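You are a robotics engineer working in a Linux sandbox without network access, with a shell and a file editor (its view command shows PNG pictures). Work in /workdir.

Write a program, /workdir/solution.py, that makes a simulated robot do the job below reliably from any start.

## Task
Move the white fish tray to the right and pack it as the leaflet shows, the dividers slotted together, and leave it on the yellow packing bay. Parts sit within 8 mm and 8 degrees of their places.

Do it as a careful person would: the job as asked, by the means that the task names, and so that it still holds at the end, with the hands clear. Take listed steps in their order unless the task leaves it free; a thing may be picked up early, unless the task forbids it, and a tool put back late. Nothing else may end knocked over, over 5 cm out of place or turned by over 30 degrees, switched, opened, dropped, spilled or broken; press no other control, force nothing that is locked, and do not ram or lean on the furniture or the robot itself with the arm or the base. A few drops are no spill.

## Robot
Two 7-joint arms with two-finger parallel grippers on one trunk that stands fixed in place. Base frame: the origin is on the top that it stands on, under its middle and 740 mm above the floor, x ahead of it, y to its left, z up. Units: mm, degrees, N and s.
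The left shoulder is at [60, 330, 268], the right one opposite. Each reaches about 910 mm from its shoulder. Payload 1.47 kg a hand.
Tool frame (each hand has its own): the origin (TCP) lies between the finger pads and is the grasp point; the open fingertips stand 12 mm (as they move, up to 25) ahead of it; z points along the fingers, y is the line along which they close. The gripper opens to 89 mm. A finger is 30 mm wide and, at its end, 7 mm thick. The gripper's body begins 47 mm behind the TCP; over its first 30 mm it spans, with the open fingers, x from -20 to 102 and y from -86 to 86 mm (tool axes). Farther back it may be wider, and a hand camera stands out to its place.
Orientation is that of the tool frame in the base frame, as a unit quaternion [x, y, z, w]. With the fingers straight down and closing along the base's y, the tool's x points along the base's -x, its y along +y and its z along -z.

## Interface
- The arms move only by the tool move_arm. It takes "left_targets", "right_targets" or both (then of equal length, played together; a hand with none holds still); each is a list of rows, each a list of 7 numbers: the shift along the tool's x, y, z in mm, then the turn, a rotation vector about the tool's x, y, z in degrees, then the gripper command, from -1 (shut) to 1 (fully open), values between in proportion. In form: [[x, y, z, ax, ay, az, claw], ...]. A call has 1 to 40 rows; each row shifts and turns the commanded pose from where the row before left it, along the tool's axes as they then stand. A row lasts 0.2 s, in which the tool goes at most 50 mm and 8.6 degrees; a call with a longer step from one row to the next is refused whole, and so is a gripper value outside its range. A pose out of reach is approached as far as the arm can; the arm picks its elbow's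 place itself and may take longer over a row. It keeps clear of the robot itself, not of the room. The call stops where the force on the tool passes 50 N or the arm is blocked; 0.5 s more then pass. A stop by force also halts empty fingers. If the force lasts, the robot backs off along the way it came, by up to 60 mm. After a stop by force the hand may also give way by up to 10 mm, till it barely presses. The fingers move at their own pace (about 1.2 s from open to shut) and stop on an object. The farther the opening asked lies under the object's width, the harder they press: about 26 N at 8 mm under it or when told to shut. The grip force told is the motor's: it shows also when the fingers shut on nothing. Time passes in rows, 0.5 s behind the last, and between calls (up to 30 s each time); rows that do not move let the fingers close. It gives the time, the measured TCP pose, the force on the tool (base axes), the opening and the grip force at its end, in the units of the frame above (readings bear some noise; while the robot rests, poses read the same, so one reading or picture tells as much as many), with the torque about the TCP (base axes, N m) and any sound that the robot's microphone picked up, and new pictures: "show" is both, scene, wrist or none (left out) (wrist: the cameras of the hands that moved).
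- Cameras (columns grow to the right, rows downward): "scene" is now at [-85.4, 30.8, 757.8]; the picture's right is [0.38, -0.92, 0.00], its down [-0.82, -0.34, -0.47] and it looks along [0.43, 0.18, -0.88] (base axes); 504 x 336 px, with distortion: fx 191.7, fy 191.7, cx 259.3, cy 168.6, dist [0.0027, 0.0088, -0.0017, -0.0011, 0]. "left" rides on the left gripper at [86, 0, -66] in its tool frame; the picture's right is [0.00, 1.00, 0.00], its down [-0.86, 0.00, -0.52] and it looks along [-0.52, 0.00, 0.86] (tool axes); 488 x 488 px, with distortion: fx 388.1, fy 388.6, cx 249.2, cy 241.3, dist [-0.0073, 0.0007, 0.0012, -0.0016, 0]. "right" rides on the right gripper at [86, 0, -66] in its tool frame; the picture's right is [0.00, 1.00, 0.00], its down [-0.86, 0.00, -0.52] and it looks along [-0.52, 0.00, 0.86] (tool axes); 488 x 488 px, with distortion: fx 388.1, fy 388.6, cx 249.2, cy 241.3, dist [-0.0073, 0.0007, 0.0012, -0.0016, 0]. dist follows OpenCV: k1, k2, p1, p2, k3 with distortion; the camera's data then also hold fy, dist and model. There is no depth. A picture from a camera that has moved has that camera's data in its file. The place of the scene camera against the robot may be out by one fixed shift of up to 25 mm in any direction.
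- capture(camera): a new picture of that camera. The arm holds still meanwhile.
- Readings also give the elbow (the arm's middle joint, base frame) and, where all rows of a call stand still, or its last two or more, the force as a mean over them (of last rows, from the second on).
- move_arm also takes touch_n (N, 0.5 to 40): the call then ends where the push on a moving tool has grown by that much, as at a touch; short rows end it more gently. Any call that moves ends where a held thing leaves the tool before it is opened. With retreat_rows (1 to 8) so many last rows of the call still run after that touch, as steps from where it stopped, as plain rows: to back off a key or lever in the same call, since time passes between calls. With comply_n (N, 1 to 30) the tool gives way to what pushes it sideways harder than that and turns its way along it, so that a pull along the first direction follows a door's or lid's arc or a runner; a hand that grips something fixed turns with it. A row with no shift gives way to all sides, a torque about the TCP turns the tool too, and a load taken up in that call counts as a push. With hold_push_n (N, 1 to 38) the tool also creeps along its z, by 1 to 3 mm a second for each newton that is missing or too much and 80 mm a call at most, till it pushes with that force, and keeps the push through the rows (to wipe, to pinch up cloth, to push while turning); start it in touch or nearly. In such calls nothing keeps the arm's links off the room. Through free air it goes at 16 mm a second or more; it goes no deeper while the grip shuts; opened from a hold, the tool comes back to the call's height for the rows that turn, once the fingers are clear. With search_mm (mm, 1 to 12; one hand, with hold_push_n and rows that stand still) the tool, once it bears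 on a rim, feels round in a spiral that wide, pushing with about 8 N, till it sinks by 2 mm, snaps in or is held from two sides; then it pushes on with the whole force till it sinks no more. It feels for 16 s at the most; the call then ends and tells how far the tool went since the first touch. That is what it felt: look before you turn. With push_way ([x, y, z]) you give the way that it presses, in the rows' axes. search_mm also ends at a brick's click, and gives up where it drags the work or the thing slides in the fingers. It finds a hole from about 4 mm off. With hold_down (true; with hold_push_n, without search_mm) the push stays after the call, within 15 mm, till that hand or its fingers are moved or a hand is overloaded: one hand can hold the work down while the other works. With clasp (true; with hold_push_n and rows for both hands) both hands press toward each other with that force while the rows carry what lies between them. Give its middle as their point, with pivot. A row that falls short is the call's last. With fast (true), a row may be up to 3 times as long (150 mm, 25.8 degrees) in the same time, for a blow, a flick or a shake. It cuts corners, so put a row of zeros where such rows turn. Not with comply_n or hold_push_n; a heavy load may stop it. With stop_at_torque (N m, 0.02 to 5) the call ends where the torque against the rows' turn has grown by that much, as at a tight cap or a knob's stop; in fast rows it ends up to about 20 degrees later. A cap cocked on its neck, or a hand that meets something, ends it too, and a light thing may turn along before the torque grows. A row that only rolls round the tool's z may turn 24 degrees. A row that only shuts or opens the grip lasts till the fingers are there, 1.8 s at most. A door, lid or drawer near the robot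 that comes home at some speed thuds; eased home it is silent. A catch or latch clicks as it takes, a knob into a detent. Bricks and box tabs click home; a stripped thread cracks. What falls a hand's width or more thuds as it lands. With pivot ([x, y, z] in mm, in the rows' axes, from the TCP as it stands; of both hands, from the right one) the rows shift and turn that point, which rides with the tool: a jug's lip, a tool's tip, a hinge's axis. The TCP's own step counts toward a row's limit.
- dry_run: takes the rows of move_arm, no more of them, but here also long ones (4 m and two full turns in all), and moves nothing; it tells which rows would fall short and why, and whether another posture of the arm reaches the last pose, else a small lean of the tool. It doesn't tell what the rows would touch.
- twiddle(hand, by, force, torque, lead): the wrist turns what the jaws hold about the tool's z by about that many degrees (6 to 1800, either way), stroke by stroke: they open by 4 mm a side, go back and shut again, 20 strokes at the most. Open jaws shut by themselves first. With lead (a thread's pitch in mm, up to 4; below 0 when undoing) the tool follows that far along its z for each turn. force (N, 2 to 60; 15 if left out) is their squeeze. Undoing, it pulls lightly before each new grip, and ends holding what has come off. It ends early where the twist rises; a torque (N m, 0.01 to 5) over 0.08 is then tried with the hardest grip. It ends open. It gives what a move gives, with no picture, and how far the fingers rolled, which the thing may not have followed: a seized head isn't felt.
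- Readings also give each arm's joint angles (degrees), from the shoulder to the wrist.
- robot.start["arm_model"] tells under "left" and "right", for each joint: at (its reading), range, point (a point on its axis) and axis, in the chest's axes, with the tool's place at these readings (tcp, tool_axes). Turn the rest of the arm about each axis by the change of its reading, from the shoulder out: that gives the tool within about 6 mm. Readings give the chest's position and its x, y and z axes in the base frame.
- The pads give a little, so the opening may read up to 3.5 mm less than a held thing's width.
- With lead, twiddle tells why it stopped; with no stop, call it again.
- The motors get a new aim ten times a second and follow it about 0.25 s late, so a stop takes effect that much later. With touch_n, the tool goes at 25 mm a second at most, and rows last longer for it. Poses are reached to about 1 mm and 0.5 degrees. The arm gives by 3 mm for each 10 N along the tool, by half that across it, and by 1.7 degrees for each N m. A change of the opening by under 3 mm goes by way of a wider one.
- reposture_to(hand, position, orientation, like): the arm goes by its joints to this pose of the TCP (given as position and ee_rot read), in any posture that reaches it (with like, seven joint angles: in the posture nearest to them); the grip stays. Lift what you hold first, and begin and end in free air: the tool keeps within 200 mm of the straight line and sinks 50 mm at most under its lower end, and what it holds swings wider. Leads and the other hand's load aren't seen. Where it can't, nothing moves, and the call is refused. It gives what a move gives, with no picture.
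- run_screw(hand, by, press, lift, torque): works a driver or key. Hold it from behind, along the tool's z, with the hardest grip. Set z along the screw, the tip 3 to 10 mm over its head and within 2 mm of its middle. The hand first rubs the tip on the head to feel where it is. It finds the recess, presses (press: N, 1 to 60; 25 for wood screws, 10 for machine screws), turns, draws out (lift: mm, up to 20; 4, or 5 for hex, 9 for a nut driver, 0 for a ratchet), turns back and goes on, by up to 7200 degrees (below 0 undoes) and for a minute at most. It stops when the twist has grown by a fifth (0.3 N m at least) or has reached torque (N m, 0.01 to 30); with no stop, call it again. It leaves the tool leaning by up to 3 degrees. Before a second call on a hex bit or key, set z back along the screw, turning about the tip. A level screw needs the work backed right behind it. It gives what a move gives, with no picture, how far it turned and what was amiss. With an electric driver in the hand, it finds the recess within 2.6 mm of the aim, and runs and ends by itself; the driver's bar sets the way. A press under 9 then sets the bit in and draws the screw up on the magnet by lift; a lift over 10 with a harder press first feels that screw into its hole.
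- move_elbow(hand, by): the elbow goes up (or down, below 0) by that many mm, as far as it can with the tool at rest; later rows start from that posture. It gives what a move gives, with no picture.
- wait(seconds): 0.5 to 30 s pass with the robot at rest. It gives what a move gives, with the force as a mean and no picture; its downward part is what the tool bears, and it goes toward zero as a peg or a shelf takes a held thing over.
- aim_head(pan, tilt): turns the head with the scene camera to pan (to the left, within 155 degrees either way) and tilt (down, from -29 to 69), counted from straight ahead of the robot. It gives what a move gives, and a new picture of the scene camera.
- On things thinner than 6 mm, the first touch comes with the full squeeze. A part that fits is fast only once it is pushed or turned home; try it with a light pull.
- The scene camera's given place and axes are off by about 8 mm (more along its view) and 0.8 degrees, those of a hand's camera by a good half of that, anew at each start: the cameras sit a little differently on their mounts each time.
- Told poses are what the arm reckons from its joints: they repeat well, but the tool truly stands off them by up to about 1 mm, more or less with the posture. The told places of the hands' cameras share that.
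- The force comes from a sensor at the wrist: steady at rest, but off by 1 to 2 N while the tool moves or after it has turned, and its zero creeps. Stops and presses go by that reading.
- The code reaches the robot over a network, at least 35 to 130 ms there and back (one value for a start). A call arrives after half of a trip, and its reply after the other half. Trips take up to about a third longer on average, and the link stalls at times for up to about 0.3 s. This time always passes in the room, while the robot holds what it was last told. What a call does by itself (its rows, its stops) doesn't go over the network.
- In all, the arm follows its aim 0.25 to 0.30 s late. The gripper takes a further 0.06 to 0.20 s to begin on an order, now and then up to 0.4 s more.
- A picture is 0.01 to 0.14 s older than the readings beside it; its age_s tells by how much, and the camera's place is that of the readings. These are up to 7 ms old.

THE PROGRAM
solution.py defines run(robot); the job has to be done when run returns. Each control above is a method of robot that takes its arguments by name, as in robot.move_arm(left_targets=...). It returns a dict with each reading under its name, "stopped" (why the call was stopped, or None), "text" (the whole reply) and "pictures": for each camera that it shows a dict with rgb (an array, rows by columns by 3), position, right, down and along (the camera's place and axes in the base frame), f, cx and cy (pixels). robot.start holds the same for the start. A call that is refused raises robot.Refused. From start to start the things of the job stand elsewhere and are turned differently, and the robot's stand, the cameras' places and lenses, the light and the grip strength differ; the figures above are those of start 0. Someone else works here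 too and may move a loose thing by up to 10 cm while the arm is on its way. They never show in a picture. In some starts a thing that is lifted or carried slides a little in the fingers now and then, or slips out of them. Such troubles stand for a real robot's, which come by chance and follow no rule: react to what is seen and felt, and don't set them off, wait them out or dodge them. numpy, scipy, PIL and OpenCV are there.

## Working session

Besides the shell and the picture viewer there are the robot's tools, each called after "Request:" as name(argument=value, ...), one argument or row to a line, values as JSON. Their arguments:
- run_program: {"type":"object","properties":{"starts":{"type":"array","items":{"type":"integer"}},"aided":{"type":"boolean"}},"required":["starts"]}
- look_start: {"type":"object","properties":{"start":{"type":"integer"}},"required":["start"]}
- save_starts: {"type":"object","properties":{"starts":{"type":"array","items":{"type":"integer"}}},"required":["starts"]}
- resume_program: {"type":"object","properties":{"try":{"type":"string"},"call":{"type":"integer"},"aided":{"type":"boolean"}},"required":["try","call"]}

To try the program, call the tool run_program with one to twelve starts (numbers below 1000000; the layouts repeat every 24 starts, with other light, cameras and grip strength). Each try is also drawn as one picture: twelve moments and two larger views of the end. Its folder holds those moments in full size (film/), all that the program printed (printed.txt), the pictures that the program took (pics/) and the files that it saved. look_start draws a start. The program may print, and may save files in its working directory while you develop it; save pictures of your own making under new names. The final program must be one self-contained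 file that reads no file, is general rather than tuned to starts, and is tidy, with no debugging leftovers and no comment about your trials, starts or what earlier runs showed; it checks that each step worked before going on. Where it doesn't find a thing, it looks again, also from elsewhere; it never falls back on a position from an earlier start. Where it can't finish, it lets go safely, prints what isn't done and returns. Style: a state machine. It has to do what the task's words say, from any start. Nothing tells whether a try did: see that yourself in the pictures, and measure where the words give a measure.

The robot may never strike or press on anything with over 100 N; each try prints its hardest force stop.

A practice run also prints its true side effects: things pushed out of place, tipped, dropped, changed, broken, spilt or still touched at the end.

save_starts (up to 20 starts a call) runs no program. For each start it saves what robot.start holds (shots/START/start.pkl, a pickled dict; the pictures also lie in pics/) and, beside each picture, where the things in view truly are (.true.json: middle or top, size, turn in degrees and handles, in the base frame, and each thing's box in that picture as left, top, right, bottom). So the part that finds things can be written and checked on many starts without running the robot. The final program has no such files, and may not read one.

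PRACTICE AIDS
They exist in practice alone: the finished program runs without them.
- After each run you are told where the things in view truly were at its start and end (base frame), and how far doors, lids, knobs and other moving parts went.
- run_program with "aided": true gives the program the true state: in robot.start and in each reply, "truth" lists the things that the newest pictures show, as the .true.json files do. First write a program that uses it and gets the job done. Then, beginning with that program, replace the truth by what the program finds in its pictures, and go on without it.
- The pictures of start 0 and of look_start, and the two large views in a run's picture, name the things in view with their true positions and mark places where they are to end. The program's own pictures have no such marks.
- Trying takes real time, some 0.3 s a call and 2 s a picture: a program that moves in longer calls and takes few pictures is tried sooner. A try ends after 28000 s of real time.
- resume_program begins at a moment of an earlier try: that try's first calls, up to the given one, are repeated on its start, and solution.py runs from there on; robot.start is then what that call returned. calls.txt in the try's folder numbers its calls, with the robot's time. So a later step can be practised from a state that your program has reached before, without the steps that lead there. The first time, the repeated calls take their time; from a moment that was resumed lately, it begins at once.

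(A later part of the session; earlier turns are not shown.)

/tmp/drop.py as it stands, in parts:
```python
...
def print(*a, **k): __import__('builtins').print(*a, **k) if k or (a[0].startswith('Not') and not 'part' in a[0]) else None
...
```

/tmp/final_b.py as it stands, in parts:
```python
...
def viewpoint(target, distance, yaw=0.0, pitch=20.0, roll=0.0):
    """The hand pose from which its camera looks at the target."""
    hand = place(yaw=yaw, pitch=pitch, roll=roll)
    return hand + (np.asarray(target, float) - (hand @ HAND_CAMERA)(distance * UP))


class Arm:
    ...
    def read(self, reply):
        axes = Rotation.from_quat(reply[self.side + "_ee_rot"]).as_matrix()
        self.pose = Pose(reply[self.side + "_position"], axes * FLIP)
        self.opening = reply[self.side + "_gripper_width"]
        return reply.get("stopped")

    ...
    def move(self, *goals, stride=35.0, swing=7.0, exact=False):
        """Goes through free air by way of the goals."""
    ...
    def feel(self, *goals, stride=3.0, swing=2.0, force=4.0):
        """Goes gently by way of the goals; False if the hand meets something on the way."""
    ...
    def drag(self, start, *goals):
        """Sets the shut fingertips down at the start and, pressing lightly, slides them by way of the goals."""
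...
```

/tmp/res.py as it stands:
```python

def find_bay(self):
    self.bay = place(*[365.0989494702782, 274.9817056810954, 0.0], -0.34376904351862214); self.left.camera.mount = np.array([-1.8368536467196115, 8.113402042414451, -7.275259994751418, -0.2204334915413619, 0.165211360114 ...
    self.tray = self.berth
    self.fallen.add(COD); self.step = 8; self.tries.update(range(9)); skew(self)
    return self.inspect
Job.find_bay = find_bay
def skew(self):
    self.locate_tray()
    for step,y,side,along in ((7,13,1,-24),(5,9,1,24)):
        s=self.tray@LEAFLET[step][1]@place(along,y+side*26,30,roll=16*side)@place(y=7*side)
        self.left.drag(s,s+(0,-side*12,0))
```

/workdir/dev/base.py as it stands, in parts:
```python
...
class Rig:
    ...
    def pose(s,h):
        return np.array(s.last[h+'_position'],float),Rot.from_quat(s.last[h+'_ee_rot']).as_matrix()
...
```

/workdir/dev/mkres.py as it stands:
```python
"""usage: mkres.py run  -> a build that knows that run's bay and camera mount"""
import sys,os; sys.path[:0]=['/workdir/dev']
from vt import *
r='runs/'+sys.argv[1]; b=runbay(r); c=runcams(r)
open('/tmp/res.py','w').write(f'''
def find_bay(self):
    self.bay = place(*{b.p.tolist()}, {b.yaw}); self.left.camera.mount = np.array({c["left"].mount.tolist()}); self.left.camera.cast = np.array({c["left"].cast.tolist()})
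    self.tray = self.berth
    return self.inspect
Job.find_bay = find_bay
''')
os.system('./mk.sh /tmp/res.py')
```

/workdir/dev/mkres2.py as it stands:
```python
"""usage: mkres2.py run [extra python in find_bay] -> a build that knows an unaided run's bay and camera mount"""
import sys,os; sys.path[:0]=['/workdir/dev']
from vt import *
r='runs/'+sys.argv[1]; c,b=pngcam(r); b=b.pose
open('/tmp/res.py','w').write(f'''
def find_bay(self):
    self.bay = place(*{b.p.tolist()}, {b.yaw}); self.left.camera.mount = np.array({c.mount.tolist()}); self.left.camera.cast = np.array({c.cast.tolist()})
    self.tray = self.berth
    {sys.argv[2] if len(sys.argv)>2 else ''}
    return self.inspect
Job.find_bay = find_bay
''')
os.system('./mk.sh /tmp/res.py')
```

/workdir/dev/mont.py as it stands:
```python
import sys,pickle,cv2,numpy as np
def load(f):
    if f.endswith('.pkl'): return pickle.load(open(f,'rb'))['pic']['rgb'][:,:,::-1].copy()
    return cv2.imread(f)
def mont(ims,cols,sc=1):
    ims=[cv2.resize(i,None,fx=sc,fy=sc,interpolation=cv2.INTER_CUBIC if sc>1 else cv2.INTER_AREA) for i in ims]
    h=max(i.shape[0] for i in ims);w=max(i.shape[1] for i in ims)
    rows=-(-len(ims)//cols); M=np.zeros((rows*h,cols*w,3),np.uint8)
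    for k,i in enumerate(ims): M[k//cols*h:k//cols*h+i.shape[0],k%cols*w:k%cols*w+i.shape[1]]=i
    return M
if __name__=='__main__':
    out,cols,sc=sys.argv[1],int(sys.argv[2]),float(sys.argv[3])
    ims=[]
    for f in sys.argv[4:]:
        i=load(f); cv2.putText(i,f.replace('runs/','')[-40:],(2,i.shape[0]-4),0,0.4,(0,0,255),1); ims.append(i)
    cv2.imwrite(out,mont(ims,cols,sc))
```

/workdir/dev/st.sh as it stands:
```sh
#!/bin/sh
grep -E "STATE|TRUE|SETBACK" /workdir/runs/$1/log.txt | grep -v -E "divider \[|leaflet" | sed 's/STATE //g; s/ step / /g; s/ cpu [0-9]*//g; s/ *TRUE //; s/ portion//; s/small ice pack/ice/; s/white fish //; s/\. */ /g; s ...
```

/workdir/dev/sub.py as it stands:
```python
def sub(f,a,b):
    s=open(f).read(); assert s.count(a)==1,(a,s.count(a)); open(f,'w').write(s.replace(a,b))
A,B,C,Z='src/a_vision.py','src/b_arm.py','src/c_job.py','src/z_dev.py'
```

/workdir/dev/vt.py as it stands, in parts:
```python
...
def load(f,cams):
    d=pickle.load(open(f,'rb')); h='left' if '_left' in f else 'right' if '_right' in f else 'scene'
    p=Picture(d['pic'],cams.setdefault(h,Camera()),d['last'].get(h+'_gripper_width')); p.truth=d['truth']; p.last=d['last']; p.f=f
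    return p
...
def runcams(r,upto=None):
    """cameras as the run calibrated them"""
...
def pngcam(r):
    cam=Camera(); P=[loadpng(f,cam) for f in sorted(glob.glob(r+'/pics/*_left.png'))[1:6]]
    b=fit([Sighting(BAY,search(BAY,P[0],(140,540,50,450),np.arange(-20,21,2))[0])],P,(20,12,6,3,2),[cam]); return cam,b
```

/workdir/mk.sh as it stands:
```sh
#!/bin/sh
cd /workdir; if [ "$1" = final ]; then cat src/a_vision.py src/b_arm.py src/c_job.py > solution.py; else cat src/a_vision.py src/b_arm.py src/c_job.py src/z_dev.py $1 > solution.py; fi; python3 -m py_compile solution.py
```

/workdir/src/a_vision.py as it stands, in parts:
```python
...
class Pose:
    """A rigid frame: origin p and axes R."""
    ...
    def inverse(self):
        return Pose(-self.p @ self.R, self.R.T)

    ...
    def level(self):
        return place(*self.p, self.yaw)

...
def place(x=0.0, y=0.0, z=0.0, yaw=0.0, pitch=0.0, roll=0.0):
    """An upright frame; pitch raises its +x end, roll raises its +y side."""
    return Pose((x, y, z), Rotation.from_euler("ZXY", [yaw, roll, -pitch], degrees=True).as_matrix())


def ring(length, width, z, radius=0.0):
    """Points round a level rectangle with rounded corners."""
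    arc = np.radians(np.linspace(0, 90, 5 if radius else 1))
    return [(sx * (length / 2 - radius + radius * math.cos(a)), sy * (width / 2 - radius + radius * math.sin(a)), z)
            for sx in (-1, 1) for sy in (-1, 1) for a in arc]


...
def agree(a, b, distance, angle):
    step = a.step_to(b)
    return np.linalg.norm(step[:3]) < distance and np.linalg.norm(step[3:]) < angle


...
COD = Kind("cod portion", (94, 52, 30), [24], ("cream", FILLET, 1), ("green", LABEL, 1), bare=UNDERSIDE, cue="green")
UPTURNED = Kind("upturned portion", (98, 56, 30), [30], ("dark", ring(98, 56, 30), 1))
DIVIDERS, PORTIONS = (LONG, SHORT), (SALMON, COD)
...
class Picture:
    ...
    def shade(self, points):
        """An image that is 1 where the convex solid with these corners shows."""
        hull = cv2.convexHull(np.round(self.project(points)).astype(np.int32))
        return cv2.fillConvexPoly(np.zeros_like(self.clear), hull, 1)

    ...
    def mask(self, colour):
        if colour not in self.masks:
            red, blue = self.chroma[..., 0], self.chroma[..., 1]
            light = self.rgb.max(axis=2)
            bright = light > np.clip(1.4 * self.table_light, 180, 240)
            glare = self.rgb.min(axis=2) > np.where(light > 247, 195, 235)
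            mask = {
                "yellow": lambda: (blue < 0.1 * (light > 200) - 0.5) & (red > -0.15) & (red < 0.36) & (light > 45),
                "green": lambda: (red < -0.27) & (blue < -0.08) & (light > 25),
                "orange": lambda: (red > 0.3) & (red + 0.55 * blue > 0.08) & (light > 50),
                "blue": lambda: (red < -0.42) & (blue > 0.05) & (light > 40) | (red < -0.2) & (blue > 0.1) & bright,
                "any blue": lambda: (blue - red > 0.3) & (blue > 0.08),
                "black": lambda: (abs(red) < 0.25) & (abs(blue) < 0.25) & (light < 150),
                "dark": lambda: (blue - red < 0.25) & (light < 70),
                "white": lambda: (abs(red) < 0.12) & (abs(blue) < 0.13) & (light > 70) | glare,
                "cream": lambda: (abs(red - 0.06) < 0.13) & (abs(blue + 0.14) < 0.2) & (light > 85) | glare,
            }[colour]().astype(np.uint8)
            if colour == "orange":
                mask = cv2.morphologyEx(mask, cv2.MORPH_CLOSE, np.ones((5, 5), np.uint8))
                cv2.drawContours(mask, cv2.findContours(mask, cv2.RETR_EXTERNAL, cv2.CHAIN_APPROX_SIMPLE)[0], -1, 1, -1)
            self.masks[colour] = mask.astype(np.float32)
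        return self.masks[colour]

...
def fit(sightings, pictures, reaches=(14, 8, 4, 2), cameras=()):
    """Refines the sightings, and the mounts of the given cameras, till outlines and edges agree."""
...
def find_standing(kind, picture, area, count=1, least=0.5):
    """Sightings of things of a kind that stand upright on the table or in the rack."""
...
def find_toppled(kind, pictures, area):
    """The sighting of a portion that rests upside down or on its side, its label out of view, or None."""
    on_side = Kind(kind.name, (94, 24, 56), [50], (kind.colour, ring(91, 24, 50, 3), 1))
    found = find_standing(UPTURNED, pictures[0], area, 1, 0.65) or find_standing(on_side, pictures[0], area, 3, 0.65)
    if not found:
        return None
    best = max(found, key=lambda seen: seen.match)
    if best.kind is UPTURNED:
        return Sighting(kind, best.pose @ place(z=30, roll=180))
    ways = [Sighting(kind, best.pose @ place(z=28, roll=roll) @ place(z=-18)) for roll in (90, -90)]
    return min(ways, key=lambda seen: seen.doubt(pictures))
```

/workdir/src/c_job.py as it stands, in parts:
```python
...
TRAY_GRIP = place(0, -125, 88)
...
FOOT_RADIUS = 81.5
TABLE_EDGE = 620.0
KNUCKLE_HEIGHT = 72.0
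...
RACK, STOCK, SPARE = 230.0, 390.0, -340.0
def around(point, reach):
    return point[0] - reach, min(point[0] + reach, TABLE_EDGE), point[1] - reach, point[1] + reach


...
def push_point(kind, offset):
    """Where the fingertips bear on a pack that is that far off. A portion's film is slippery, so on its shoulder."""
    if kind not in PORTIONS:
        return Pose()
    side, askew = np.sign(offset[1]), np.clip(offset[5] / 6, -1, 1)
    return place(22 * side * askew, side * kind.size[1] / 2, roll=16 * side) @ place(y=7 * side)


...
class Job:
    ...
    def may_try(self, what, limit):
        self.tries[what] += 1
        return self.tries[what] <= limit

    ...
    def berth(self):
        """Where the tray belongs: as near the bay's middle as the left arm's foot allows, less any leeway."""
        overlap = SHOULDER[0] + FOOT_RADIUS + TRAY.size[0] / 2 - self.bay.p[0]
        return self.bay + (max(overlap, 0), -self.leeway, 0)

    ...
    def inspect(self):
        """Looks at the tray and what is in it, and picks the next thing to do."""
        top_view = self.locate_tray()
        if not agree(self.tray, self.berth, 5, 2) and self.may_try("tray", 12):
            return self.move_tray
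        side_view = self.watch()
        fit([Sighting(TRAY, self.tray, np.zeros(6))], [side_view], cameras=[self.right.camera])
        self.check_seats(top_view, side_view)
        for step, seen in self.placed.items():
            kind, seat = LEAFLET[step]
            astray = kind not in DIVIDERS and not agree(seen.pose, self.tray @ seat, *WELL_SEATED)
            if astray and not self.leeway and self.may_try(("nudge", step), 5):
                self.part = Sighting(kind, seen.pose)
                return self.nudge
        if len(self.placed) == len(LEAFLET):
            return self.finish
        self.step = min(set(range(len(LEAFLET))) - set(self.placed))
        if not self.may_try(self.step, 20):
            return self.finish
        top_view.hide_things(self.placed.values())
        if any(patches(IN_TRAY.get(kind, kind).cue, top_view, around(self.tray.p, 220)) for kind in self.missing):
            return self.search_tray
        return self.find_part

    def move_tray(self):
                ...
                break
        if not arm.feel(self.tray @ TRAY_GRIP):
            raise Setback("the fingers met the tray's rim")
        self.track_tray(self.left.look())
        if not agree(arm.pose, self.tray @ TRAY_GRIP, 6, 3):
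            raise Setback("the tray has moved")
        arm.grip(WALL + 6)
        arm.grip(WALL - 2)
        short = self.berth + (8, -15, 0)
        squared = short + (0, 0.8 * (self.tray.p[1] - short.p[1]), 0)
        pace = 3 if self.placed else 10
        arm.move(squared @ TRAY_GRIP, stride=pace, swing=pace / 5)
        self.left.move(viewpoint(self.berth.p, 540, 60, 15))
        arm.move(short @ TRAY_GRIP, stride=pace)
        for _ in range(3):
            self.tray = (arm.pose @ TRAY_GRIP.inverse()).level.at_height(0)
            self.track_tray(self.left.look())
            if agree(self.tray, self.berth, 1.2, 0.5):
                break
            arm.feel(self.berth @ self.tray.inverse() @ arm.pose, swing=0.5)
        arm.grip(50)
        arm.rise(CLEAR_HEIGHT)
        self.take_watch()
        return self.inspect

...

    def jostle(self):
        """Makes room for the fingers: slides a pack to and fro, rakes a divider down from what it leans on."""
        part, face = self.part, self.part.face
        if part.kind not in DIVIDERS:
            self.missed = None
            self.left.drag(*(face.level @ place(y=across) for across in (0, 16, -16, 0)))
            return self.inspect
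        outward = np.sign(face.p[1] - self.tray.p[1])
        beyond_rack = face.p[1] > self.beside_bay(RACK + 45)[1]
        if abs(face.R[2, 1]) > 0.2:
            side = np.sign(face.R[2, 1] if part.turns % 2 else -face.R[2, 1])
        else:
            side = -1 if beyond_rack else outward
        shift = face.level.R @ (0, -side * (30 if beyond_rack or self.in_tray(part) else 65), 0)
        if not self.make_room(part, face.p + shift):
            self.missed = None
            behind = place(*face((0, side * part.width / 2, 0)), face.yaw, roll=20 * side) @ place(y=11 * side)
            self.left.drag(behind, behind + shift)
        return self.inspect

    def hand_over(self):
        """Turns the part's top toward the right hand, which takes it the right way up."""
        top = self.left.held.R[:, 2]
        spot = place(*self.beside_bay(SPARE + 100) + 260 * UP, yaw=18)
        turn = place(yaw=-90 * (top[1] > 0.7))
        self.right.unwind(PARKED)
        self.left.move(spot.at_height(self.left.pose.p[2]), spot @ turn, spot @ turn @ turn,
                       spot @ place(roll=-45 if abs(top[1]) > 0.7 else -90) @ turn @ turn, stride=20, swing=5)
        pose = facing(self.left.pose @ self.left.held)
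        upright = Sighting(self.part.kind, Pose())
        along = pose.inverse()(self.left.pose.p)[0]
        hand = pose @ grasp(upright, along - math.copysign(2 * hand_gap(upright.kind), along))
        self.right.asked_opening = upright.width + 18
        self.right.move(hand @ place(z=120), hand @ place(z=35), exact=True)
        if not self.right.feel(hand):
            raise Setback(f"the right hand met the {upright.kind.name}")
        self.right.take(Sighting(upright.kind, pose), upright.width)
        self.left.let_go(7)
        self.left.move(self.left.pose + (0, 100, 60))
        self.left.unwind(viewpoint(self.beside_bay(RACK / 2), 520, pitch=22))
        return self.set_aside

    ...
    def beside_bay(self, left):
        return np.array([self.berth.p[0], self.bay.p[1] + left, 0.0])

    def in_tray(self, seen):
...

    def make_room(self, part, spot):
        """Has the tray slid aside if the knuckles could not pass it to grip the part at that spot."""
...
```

View /tmp/e.png

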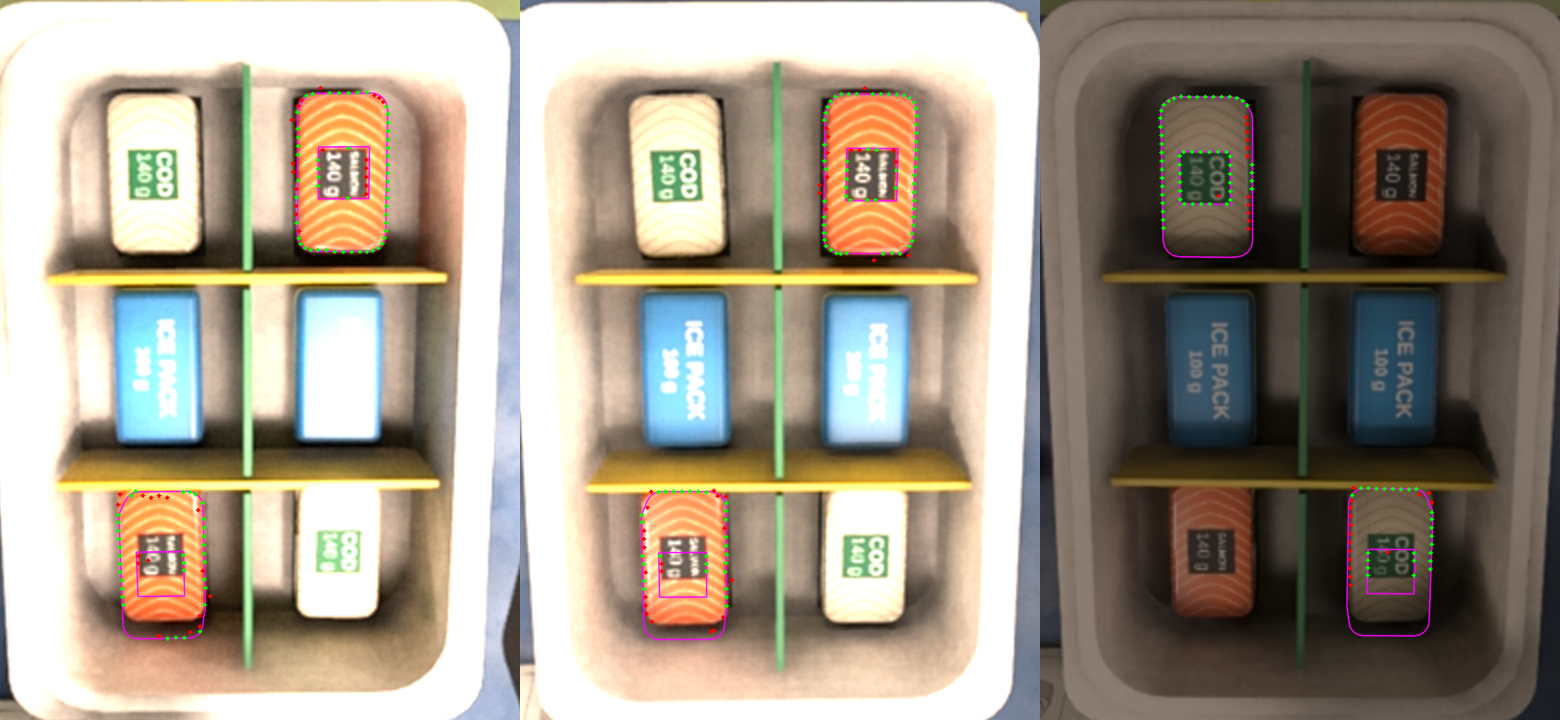

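```bash
cd /workdir && cat > /tmp/t11.py <<'E'
import sys; sys.path[:0]=['/workdir/dev']
from vt import *
cam,b=pngcam('runs/032_start415'); cams={'left':cam}
fs=sorted(glob.glob('runs/039_start415/snap*_left_search_table.pkl'))
ims=[]
for i,f in enumerate(fs[:15]):
    p=load(f,cams); pose=place(411,-176,0,-42) if i>5 else place(372,633,0,50)
    m=p.shade(pose(ring(90,48,30)))>0
    if m.sum()<100: continue
    d=p.chroma[...,1]-p.chroma[...,0]
    print(np.percentile(p.rgb[m].max(axis=1),[2,50,98]).round(),np.percentile(d[m],[2,50,98]),round(p.table_light))
    if i in (0,) or i>5: ims.append(np.vstack([np.asarray(p.data['rgb'])[:,:,::-1],np.dstack([p.mask('dark'),p.mask('dark'),(d<.2)&(d>-.25)&(p.rgb.max(axis=2)<150)]).astype(np.uint8)*255]))
cv2.imwrite('/tmp/e.png',cv2.resize(np.hstack(ims),None,fx=.7,fy=.7,interpolation=cv2.INTER_AREA))
E
python3 /tmp/t11.py
```

```text
[50. 64. 84.] [0.02 0.05 0.07] 98
[ 79. 107. 160.] [0.03 0.05 0.06] 110
[ 59.  76. 102.] [0.02 0.05 0.07] 103
[41. 51. 69.] [0.01 0.04 0.08] 97
[ 48.  65. 100.] [0.02 0.05 0.07] 108
[ 49.  72. 117.] [0.03 0.05 0.1 ] 98
[66. 76. 95.] [-0.    0.02  0.05] 107
[ 94. 148. 207.] [-0.01  0.01  0.03] 112
[ 62.  89. 141.] [0.03 0.05 0.06] 105
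```

View /tmp/e.png

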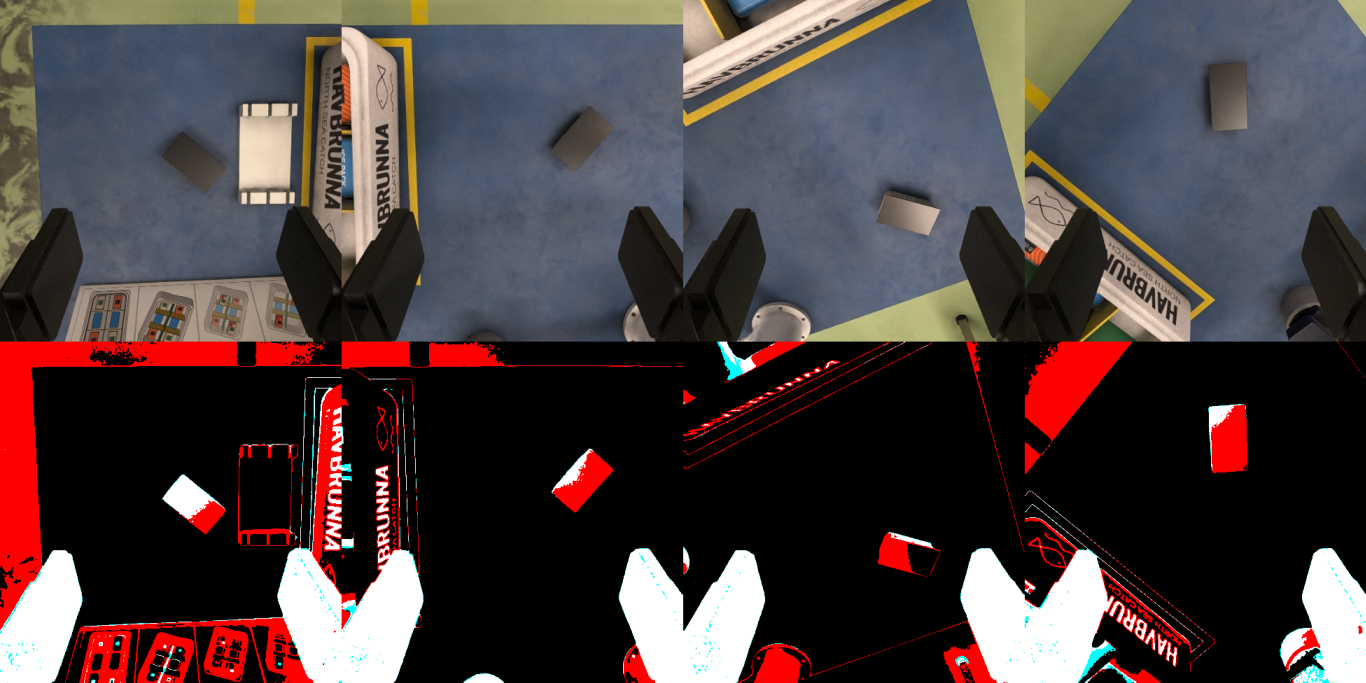

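```bash
cd /workdir && cat > /tmp/p8.py <<'E'
import sys; sys.path[:0]=['/workdir/dev']
from sub import *
sub(A,'''"dark": lambda: (blue - red < 0.25) & (light < 70),''','''"grey": lambda: (abs(blue - red - 0.08) < 0.15) & (red > -0.15) & (light < 150),''')
sub(A,'("dark", ring(98, 56, 30), 1)','("grey", ring(98, 56, 30), 1)')
sub(A,'''    found = find_standing(UPTURNED, pictures[0], area, 1, 0.65) or find_standing(on_side, pictures[0], area, 3, 0.65)
    if not found:
        return None
    best = max(found, key=lambda seen: seen.match)
''','''    found = [fit([seen], pictures) for picture in pictures for seen in find_standing(UPTURNED, picture, area, 2)]
    found = [seen for seen in found if seen.match > 0.55] or find_standing(on_side, pictures[0], area, 3, 0.65)
    if not found:
        return None
    best = max(found, key=lambda seen: seen.match)
''')
E
python3 /tmp/p8.py; cat > /tmp/t12.py <<'E'
import sys; sys.path[:0]=['/workdir/dev']
from vt import *
from multiprocessing import Pool
def job(r):
    fs=sorted(glob.glob(r+'/snap*_left_search_table.pkl'))[:21]; out=[]
    if not fs: return out
    if 'start415' in r: cams={'left':pngcam('runs/032_start415')[0]}
    elif r[5:8] in ('027','028','029'): cams=runcams(glob.glob('runs/026_'+r[9:])[0])
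    else: cams=runcams(r)
    for i in range(0,len(fs)-2,3):
        P=[load(f,cams) for f in fs[i:i+3]]; c=P[0].told((0,0,480))
        area=(c[0]-260,min(c[0]+260,620),c[1]-260,c[1]+260)
        found=[fit([seen],P) for p in P for seen in find_standing(UPTURNED,p,area,2)]
        T=[t for p in P for t in p.truth if 'portion' in t['name'] and t['tilt']>60]
        best=max(found,key=lambda s:s.match,default=None)
        if best or T: out.append((fs[i][5:25],best and (best.pose.p.round().tolist(),round(float(best.match),2)),T and (T[0]['centre'],T[0]['tilt'])))
    return out
with Pool(2) as P:
    for x in sum(P.map(job,sorted(glob.glob('runs/02[5689]_*')+glob.glob('runs/03[19]_*'))),[]): print(*x)
E
time python3 /tmp/t12.py
```

```text
025_start121/snap068 ([91.0, 736.0, 0.0], 0.37) []
025_start122/snap034 ([159.0, 649.0, 0.0], 0.51) []
025_start122/snap044 ([150.0, 524.0, 0.0], 0.48) []
025_start122/snap052 ([151.0, 526.0, 0.0], 0.38) []
026_start1/snap060_l ([287.0, 394.0, 0.0], 0.26) []
026_start11/snap064_ ([72.0, 804.0, 0.0], 0.43) []
026_start4/snap076_l None ([406.0, 430.0, 28.0], 92)
026_start4/snap084_l None ([406.0, 430.0, 28.0], 92)
026_start4/snap087_l None ([406.0, 430.0, 28.0], 92)
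026_start4/snap095_l None ([406.0, 430.0, 28.0], 92)
026_start4/snap098_l None ([406.0, 430.0, 28.0], 92)
026_start5/snap033_l ([333.0, 392.0, 0.0], 0.34) []
026_start8/snap051_l None ([553.0, 398.0, 27.0], 94)
026_start8/snap061_l ([94.0, 360.0, 0.0], 0.74) ([553.0, 398.0, 27.0], 94)
026_start8/snap072_l ([94.0, 360.0, 0.0], 0.71) []
026_start8/snap080_l ([94.0, 360.0, 0.0], 0.75) []
028_start4/snap007_l None ([406.0, 430.0, 28.0], 92)
028_start4/snap032_l ([82.0, 719.0, 0.0], 0.4) ([406.0, 429.0, 27.0], 94)
029_start8/snap012_l None ([500.0, 417.0, 15.0], 180)
029_start8/snap015_l ([499.0, 419.0, 0.0], 0.69) ([500.0, 417.0, 15.0], 180)
029_start8/snap030_l ([94.0, 360.0, 0.0], 0.75) ([500.0, 418.0, 15.0], 180)
029_start8/snap039_l ([499.0, 420.0, 0.0], 0.86) ([500.0, 418.0, 15.0], 180)
029_start8/snap049_l ([509.0, 420.0, 0.0], 0.75) ([509.0, 418.0, 15.0], 180)
031_start301/snap048 ([310.0, 257.0, 0.0], 0.18) []
031_start301/snap053 ([480.0, 255.0, 0.0], 0.32) []
031_start302/snap042 ([513.0, 204.0, 0.0], 0.44) []
039_start415/snap032 ([373.0, 632.0, 0.0], 0.69) ([372.0, 633.0, 15.0], 180)
039_start415/snap035 ([374.0, 632.0, 0.0], 0.85) ([372.0, 633.0, 15.0], 180)
039_start415/snap040 ([107.0, 783.0, 0.0], 0.31) ([411.0, -176.0, 15.0], 180)
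039_start415/snap043 None ([411.0, -176.0, 15.0], 180)
039_start415/snap046 ([411.0, -176.0, 0.0], 0.8) ([411.0, -176.0, 15.0], 180)
039_start415/snap057 ([137.0, 780.0, 0.0], 0.36) ([411.0, -176.0, 15.0], 180)
039_start415/snap060 ([108.0, 693.0, 0.0], 0.35) ([411.0, -176.0, 15.0], 180)
real	0m17.114s
user	0m29.994s
sys	0m0.850s
```

```bash
cd /workdir && cat > /tmp/p9.py <<'E'
import sys; sys.path[:0]=['/workdir/dev']
from sub import *
sub(A,'if seen.match > 0.55] or','if seen.match > 0.6] or')
sub(C,'TABLE_EDGE = 620.0','NEAREST, FARTHEST = 170.0, 620.0')
sub(C,'return point[0] - reach, min(point[0] + reach, TABLE_EDGE),','return max(point[0] - reach, NEAREST), min(point[0] + reach, FARTHEST),')
sub(C,'if not agree(self.tray, self.berth, 5, 2) and self.may_try("tray", 12):','if not agree(self.tray, self.berth, 7 if self.placed else 5, 2) and self.may_try("tray", 16):')
sub(C,'''        short = self.berth + (8, -15, 0)
        squared = short + (0, 0.8 * (self.tray.p[1] - short.p[1]), 0)
        pace = 3 if self.placed else 10
        arm.move(squared @ TRAY_GRIP, stride=pace, swing=pace / 5)
        self.left.move(viewpoint(self.berth.p, 540, 60, 15))
        arm.move(short @ TRAY_GRIP, stride=pace)
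''','''        if not agree(self.tray, self.berth, 20, 4):
            short = self.berth + (8, -15, 0)
            squared = short + (0, 0.8 * (self.tray.p[1] - short.p[1]), 0)
            pace = 3 if self.placed else 10
            arm.move(squared @ TRAY_GRIP, stride=pace, swing=pace / 5)
            self.left.move(viewpoint(self.berth.p, 540, 60, 15))
            arm.move(short @ TRAY_GRIP, stride=pace)
''')
sub(C,'arm.feel(self.berth @ self.tray.inverse() @ arm.pose, swing=0.5)','arm.feel(self.berth @ self.tray.inverse() @ arm.pose, swing=0.5, force=max(4, len(self.placed)))')
sub(C,'''    """Where the fingertips bear on a pack that is that far off. A portion's film is slippery, so on its shoulder."""
    if kind not in PORTIONS:
        return Pose()
''','''    """Where the fingertips bear on a pack that is that far off: its top is slippery, so mostly on its shoulder."""
    if abs(offset[1]) < 2 and abs(offset[5]) < 4:
        return Pose()
''')
E
python3 /tmp/p9.py; python3 dev/mkres2.py 032_start415 'self.fallen.add(COD); self.step = 8; self.tries.update(range(9)); self.tries[8]=14'
```

```text
(no output)
```

Request:
resume_program(
  try="036_start415",
  call=375,
  aided=true,
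)

```text
start 415: the program ran to its end; ended at 908 s after 121 calls; force stops 0; side effects: none; picture: runs/040_start415/film.png
truly, at the start (base frame, mm): yellow packing bay top [365.0, 275.0, 0.0], turned 90.0 degrees; white fish tray middle [289.0, 11.0, 55.0], turned 165.0 degrees; long divider middle [385.0, 471.0, 41.0], turned -180.0 degrees; short divider middle [385.0, 505.0, 41.0], turned -180.0 degrees; short divider middle [385.0, 539.0, 41.0], turned -180.0 degrees; salmon portion middle [526.0, 616.0, 15.0], turned 177.0 degrees; cod portion middle [377.0, 738.0, 15.0], turned 150.0 degrees; small ice pack middle [533.0, 721.0, 12.0], turned -179.0 degrees; salmon portion middle [256.0, 612.0, 15.0], turned 175.0 degrees; cod portion middle [407.0, 614.0, 15.0], turned -176.0 degrees; small ice pack middle [238.0, 701.0, 12.0], turned -167.0 degrees; leaflet middle [56.0, 628.0, 133.0], turned 92.0 degrees
truly, at the end (base frame, mm): yellow packing bay top [365.0, 275.0, 0.0], turned 90.0 degrees; white fish tray middle [369.0, 279.0, 55.0], turned 179.0 degrees; long divider middle [368.0, 281.0, 56.0], turned 179.0 degrees; short divider middle [426.0, 280.0, 56.0], turned -91.0 degrees; short divider middle [310.0, 282.0, 56.0], turned -91.0 degrees; salmon portion middle [485.0, 219.0, 36.0], turned 179.0 degrees; cod portion middle [486.0, 332.0, 36.0], turned 179.0 degrees; small ice pack middle [370.0, 339.0, 33.0], turned 179.0 degrees; salmon portion middle [256.0, 334.0, 36.0], turned 180.0 degrees; cod portion middle [251.0, 226.0, 36.0], turned 178.0 degrees; small ice pack middle [368.0, 225.0, 33.0], turned 179.0 degrees
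set_aside: stopped in row 16 (right hand): the held thing left the tool; the commanded pose is now the measured one
```

```bash
cd /workdir && dev/st.sh 040_start415 | cut -c1-1500
```

```text
prepare 0;inspect 8;tray [368 277 55 -1 0 ];salmon [488 229 36 3 0 ];cod [481 346 36 1 0 ];ice [370 345 33 -1 0 ];salmon [257 351 36 -3 0 ];cod [372 633 15 50 180 ];ice [368 223 33 -1 0 ];nudge 8;inspect 8;ice [369 342 33 -1 0 ];nudge 8;inspect 8;ice [370 338 33 -1 0 ];nudge 8;inspect 8;salmon [485 218 36 -1 0 ];nudge 8;inspect 8;salmon [256 334 36 0 0 ];nudge 8;inspect 8;tray [369 279 55 -1 0 ];cod [486 332 36 -1 0 ];ice [368 225 33 -1 0 ];find_part 8;search_table 8;pick 8;hand_over 8;set_aside 8;SETBACK stopped in row 16 (right hand): the held thing left the tool; ;recover 8;inspect 8;cod [355 -30 15 5 0 ];find_part 8;search_table 8;pick 8;lay_in 8;cod [252 226 145 -1 5 ];cod [251 227 52 -2 4 ];inspect 8;cod [486 332 36 -1 0 ];cod [251 226 36 -2 0 ];finish 8;
```

```bash
cd /workdir && grep -c -E "STATE jostle step [3-8]" runs/*/log.txt | grep -v ":0"; grep -h -E "SETBACK the fingers (have no room|missed)" runs/025*/log.txt runs/031*/log.txt runs/026*/log.txt | sort | uniq -c; for r in $(grep -l -E "STATE jostle step [3-8]" runs/*/log.txt | tail -2); do dev/st.sh $(echo $r | cut -d/ -f2) | grep -o -E ".{200}jostle [3-8].{200}" | head -2; done
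```

```text
runs/022_start3/log.txt:3
runs/026_start1/log.txt:2
runs/026_start5/log.txt:1
runs/029_start8/log.txt:1
      1 SETBACK the fingers have no room beside the cod portion
      3 SETBACK the fingers have no room beside the ice pack
      1 SETBACK the fingers have no room beside the salmon portion
      1 SETBACK the fingers missed the long divider
      2 SETBACK the fingers missed the salmon portion
];ice [365 142 33 -1 0 ];inspect 4;ice [350 443 26 4 140 ];find_part 4;search_table 4;pick 4;SETBACK the fingers have no room beside the ice pack;recover 4;inspect 4;find_part 4;search_table 4;pick 4;jostle 4;inspect 4;ice [351 452 29 11 128 ];ice [365 140 33 -1 0 ];find_part 4;search_table 4;pick 4;hand_over 4;set_aside 4;inspect 4;ice [366 -65 12 0 0 ];move_tray 4;tray [375 258 55 0 0 ];ice [374 201 33 
;ice [368 129 33 1 0 ];salmon [500 418 15 78 180 ];inspect 6;find_part 6;search_table 6;pick 6;SETBACK the fingers have no room beside the salmon;recover 6;inspect 6;find_part 6;search_table 6;pick 6;jostle 6;inspect 6;salmon [509 418 15 78 180 ];search_tray 3;nudge 3;inspect 3;find_part 6;search_table 6;pick 6;hand_over 6;set_aside 6;inspect 6;salmon [364 -113 15 0 0 ];salmon [483 122 36 0 0 ];move_tray 
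```

```bash
cd /workdir && cat > /tmp/p10.py <<'E'
import sys; sys.path[:0]=['/workdir/dev']
from sub import *
s=open(C).read(); i=s.index('    def jostle(self):'); j=s.index('    def hand_over(self):')
s=s[:i]+'''    def jostle(self):
        """Makes room for the fingers: pushes a pack one way or the other, rakes a divider off what it leans on."""
        part, face = self.part, self.part.face
        beyond_rack = face.p[1] > self.beside_bay(RACK + 45)[1]
        distance = 30 if beyond_rack or self.in_tray(part) else 65
        if part.kind not in DIVIDERS:
            side, distance = (1 if self.tries["jostle", self.step] % 2 else -1), 25
        elif abs(face.R[2, 1]) > 0.2:
            side = np.sign(face.R[2, 1] if part.turns % 2 else -face.R[2, 1])
        else:
            side = -1 if beyond_rack else np.sign(face.p[1] - self.tray.p[1])
        shift = face.level.R @ (0, -side * distance, 0)
        if not self.make_room(part, face.p + shift):
            self.missed = None
            self.tries["jostle", self.step] += 1
            behind = place(*face((0, side * part.width / 2, 0)), face.yaw, roll=20 * side) @ place(y=11 * side)
            self.left.drag(behind, behind + shift)
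        return self.inspect

'''+s[j:]
open(C,'w').write(s)
E
python3 /tmp/p10.py; grep -B12 -m1 "STATE jostle" runs/029_start8/log.txt | grep -E "#" | head -3 | cut -c1-60; grep -E "^  #" runs/029_start8/log.txt | tail -1 | cut -c1-40; wc -l runs/029_start8/calls.txt; python3 dev/mkres.py 026_start8; sed -i 's/    self.tray = self.berth$/    self.leeway = 90.0; self.tray = self.berth; self.fallen.add(SALMON); self.step = 6; self.tries.update(range(7)); self.tries[6]=11; del LEAFLET[7:]/' /tmp/res.py; ./mk.sh /tmp/res.py; cut -c1-100 /tmp/res.py; dev/st.sh 029_start8 | grep -o -E "tray \[[^]]*\]|jostle" | uniq | tr '\n' ' '
```

```text
  #105 snap038_left_find_part.pkl
  #106 repo l 0  708.5 [359.9 616.3 381.5   0.1  26.1  -0. ]
  #107 snap039_left_search_table.pkl
  #262 snap082_right_inspect.pkl
551 runs/029_start8/calls.txt

def find_bay(self):
    self.bay = place(*[365.3, 226.4, 0.0], 0.0); self.left.camera.mount = np.array([3.65, 5.39, 2.26
    self.leeway = 90.0; self.tray = self.berth; self.fallen.add(SALMON); self.step = 6; self.tries.u
    return self.inspect
Job.find_bay = find_bay
tray [366 227 55 0 0 ] tray [372 164 55 0 0 ] tray [366 179 55 0 0 ] jostle tray [373 213 56 0 0 ] tray [365 227 56 0 0 ] 
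```

```bash
cd /workdir && sed -i 's/self.leeway = 90.0/self.leeway = 47.0/' /tmp/res.py; ./mk.sh /tmp/res.py
```

```text
(no output)
```

Request:
resume_program(
  try="029_start8",
  call=396,
  aided=true,
)

```text
start 8: the program ran to its end; ended at 993 s after 142 calls; force stops 0; side effects: none; picture: runs/041_start8/film.png
truly, at the start (base frame, mm): yellow packing bay top [365.0, 225.0, 0.0], turned 90.0 degrees; white fish tray middle [262.0, -82.0, 55.0], turned -179.0 degrees; long divider middle [416.0, 398.0, 35.0], turned -173.0 degrees; short divider middle [385.0, 455.0, 41.0], turned -180.0 degrees; short divider middle [385.0, 489.0, 41.0], turned -180.0 degrees; salmon portion middle [509.0, 547.0, 15.0], turned 172.0 degrees; cod portion middle [392.0, 656.0, 15.0], turned -180.0 degrees; small ice pack middle [535.0, 642.0, 12.0], turned 169.0 degrees; salmon portion middle [249.0, 544.0, 15.0], turned -168.0 degrees; cod portion middle [391.0, 577.0, 15.0], turned 179.0 degrees; small ice pack middle [251.0, 631.0, 12.0], turned 179.0 degrees; leaflet middle [45.0, 617.0, 133.0], turned 85.0 degrees
truly, at the end (base frame, mm): white fish tray middle [366.0, 227.0, 55.0], turned 180.0 degrees; long divider middle [369.0, 226.0, 56.0], turned 179.0 degrees; short divider middle [427.0, 225.0, 56.0], turned -91.0 degrees; short divider middle [310.0, 227.0, 56.0], turned -91.0 degrees; salmon portion middle [249.0, 283.0, 36.0], turned 180.0 degrees; cod portion middle [392.0, 656.0, 15.0], turned -180.0 degrees; small ice pack middle [368.0, 286.0, 33.0], turned 180.0 degrees; salmon portion middle [482.0, 169.0, 36.0], turned 180.0 degrees; cod portion middle [391.0, 577.0, 15.0], turned 179.0 degrees; small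 ice pack middle [370.0, 170.0, 33.0], turned 180.0 degrees
pick: the fingers have no room beside the salmon portion
```

```bash
cd /workdir && dev/st.sh 041_start8 | cut -c1-1500
```

```text
prepare 0;inspect 6;tray [366 179 55 0 0 ];salmon [500 418 15 78 180 ];ice [368 239 33 0 0 ];salmon [483 122 36 0 0 ];ice [368 130 33 1 0 ];cod [392 656 15 0 0 ];cod [391 577 15 -1 0 ];find_part 6;search_table 6;pick 6;SETBACK the fingers have no room beside the salmon;recover 6;inspect 6;find_part 6;search_table 6;pick 6;jostle 6;inspect 6;salmon [508 412 15 75 180 ];find_part 6;search_table 6;pick 6;hand_over 6;set_aside 6;inspect 6;salmon [365 -113 15 0 0 ];move_tray 6;tray [373 212 55 0 0 ];ice [375 272 33 0 0 ];salmon [490 155 36 0 0 ];ice [375 162 33 1 0 ];tray [366 226 55 0 0 ];ice [368 286 33 0 0 ];salmon [482 169 36 0 0 ];ice [368 176 33 1 0 ];inspect 6;nudge 6;inspect 6;ice [370 170 33 0 0 ];find_part 6;search_table 6;pick 6;lay_in 6;salmon [249 283 144 0 0 ];salmon [249 283 57 0 1 ];inspect 6;salmon [249 283 36 0 0 ];salmon [482 169 36 0 0 ];finish 6;
```

```bash
cd /workdir && ./mk.sh final && awk 'length>120' solution.py; python3 -m pyflakes solution.py 2>/dev/null; cp solution.py /tmp/final_c.py; wc -l solution.py
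```

```text
1174 solution.py
```

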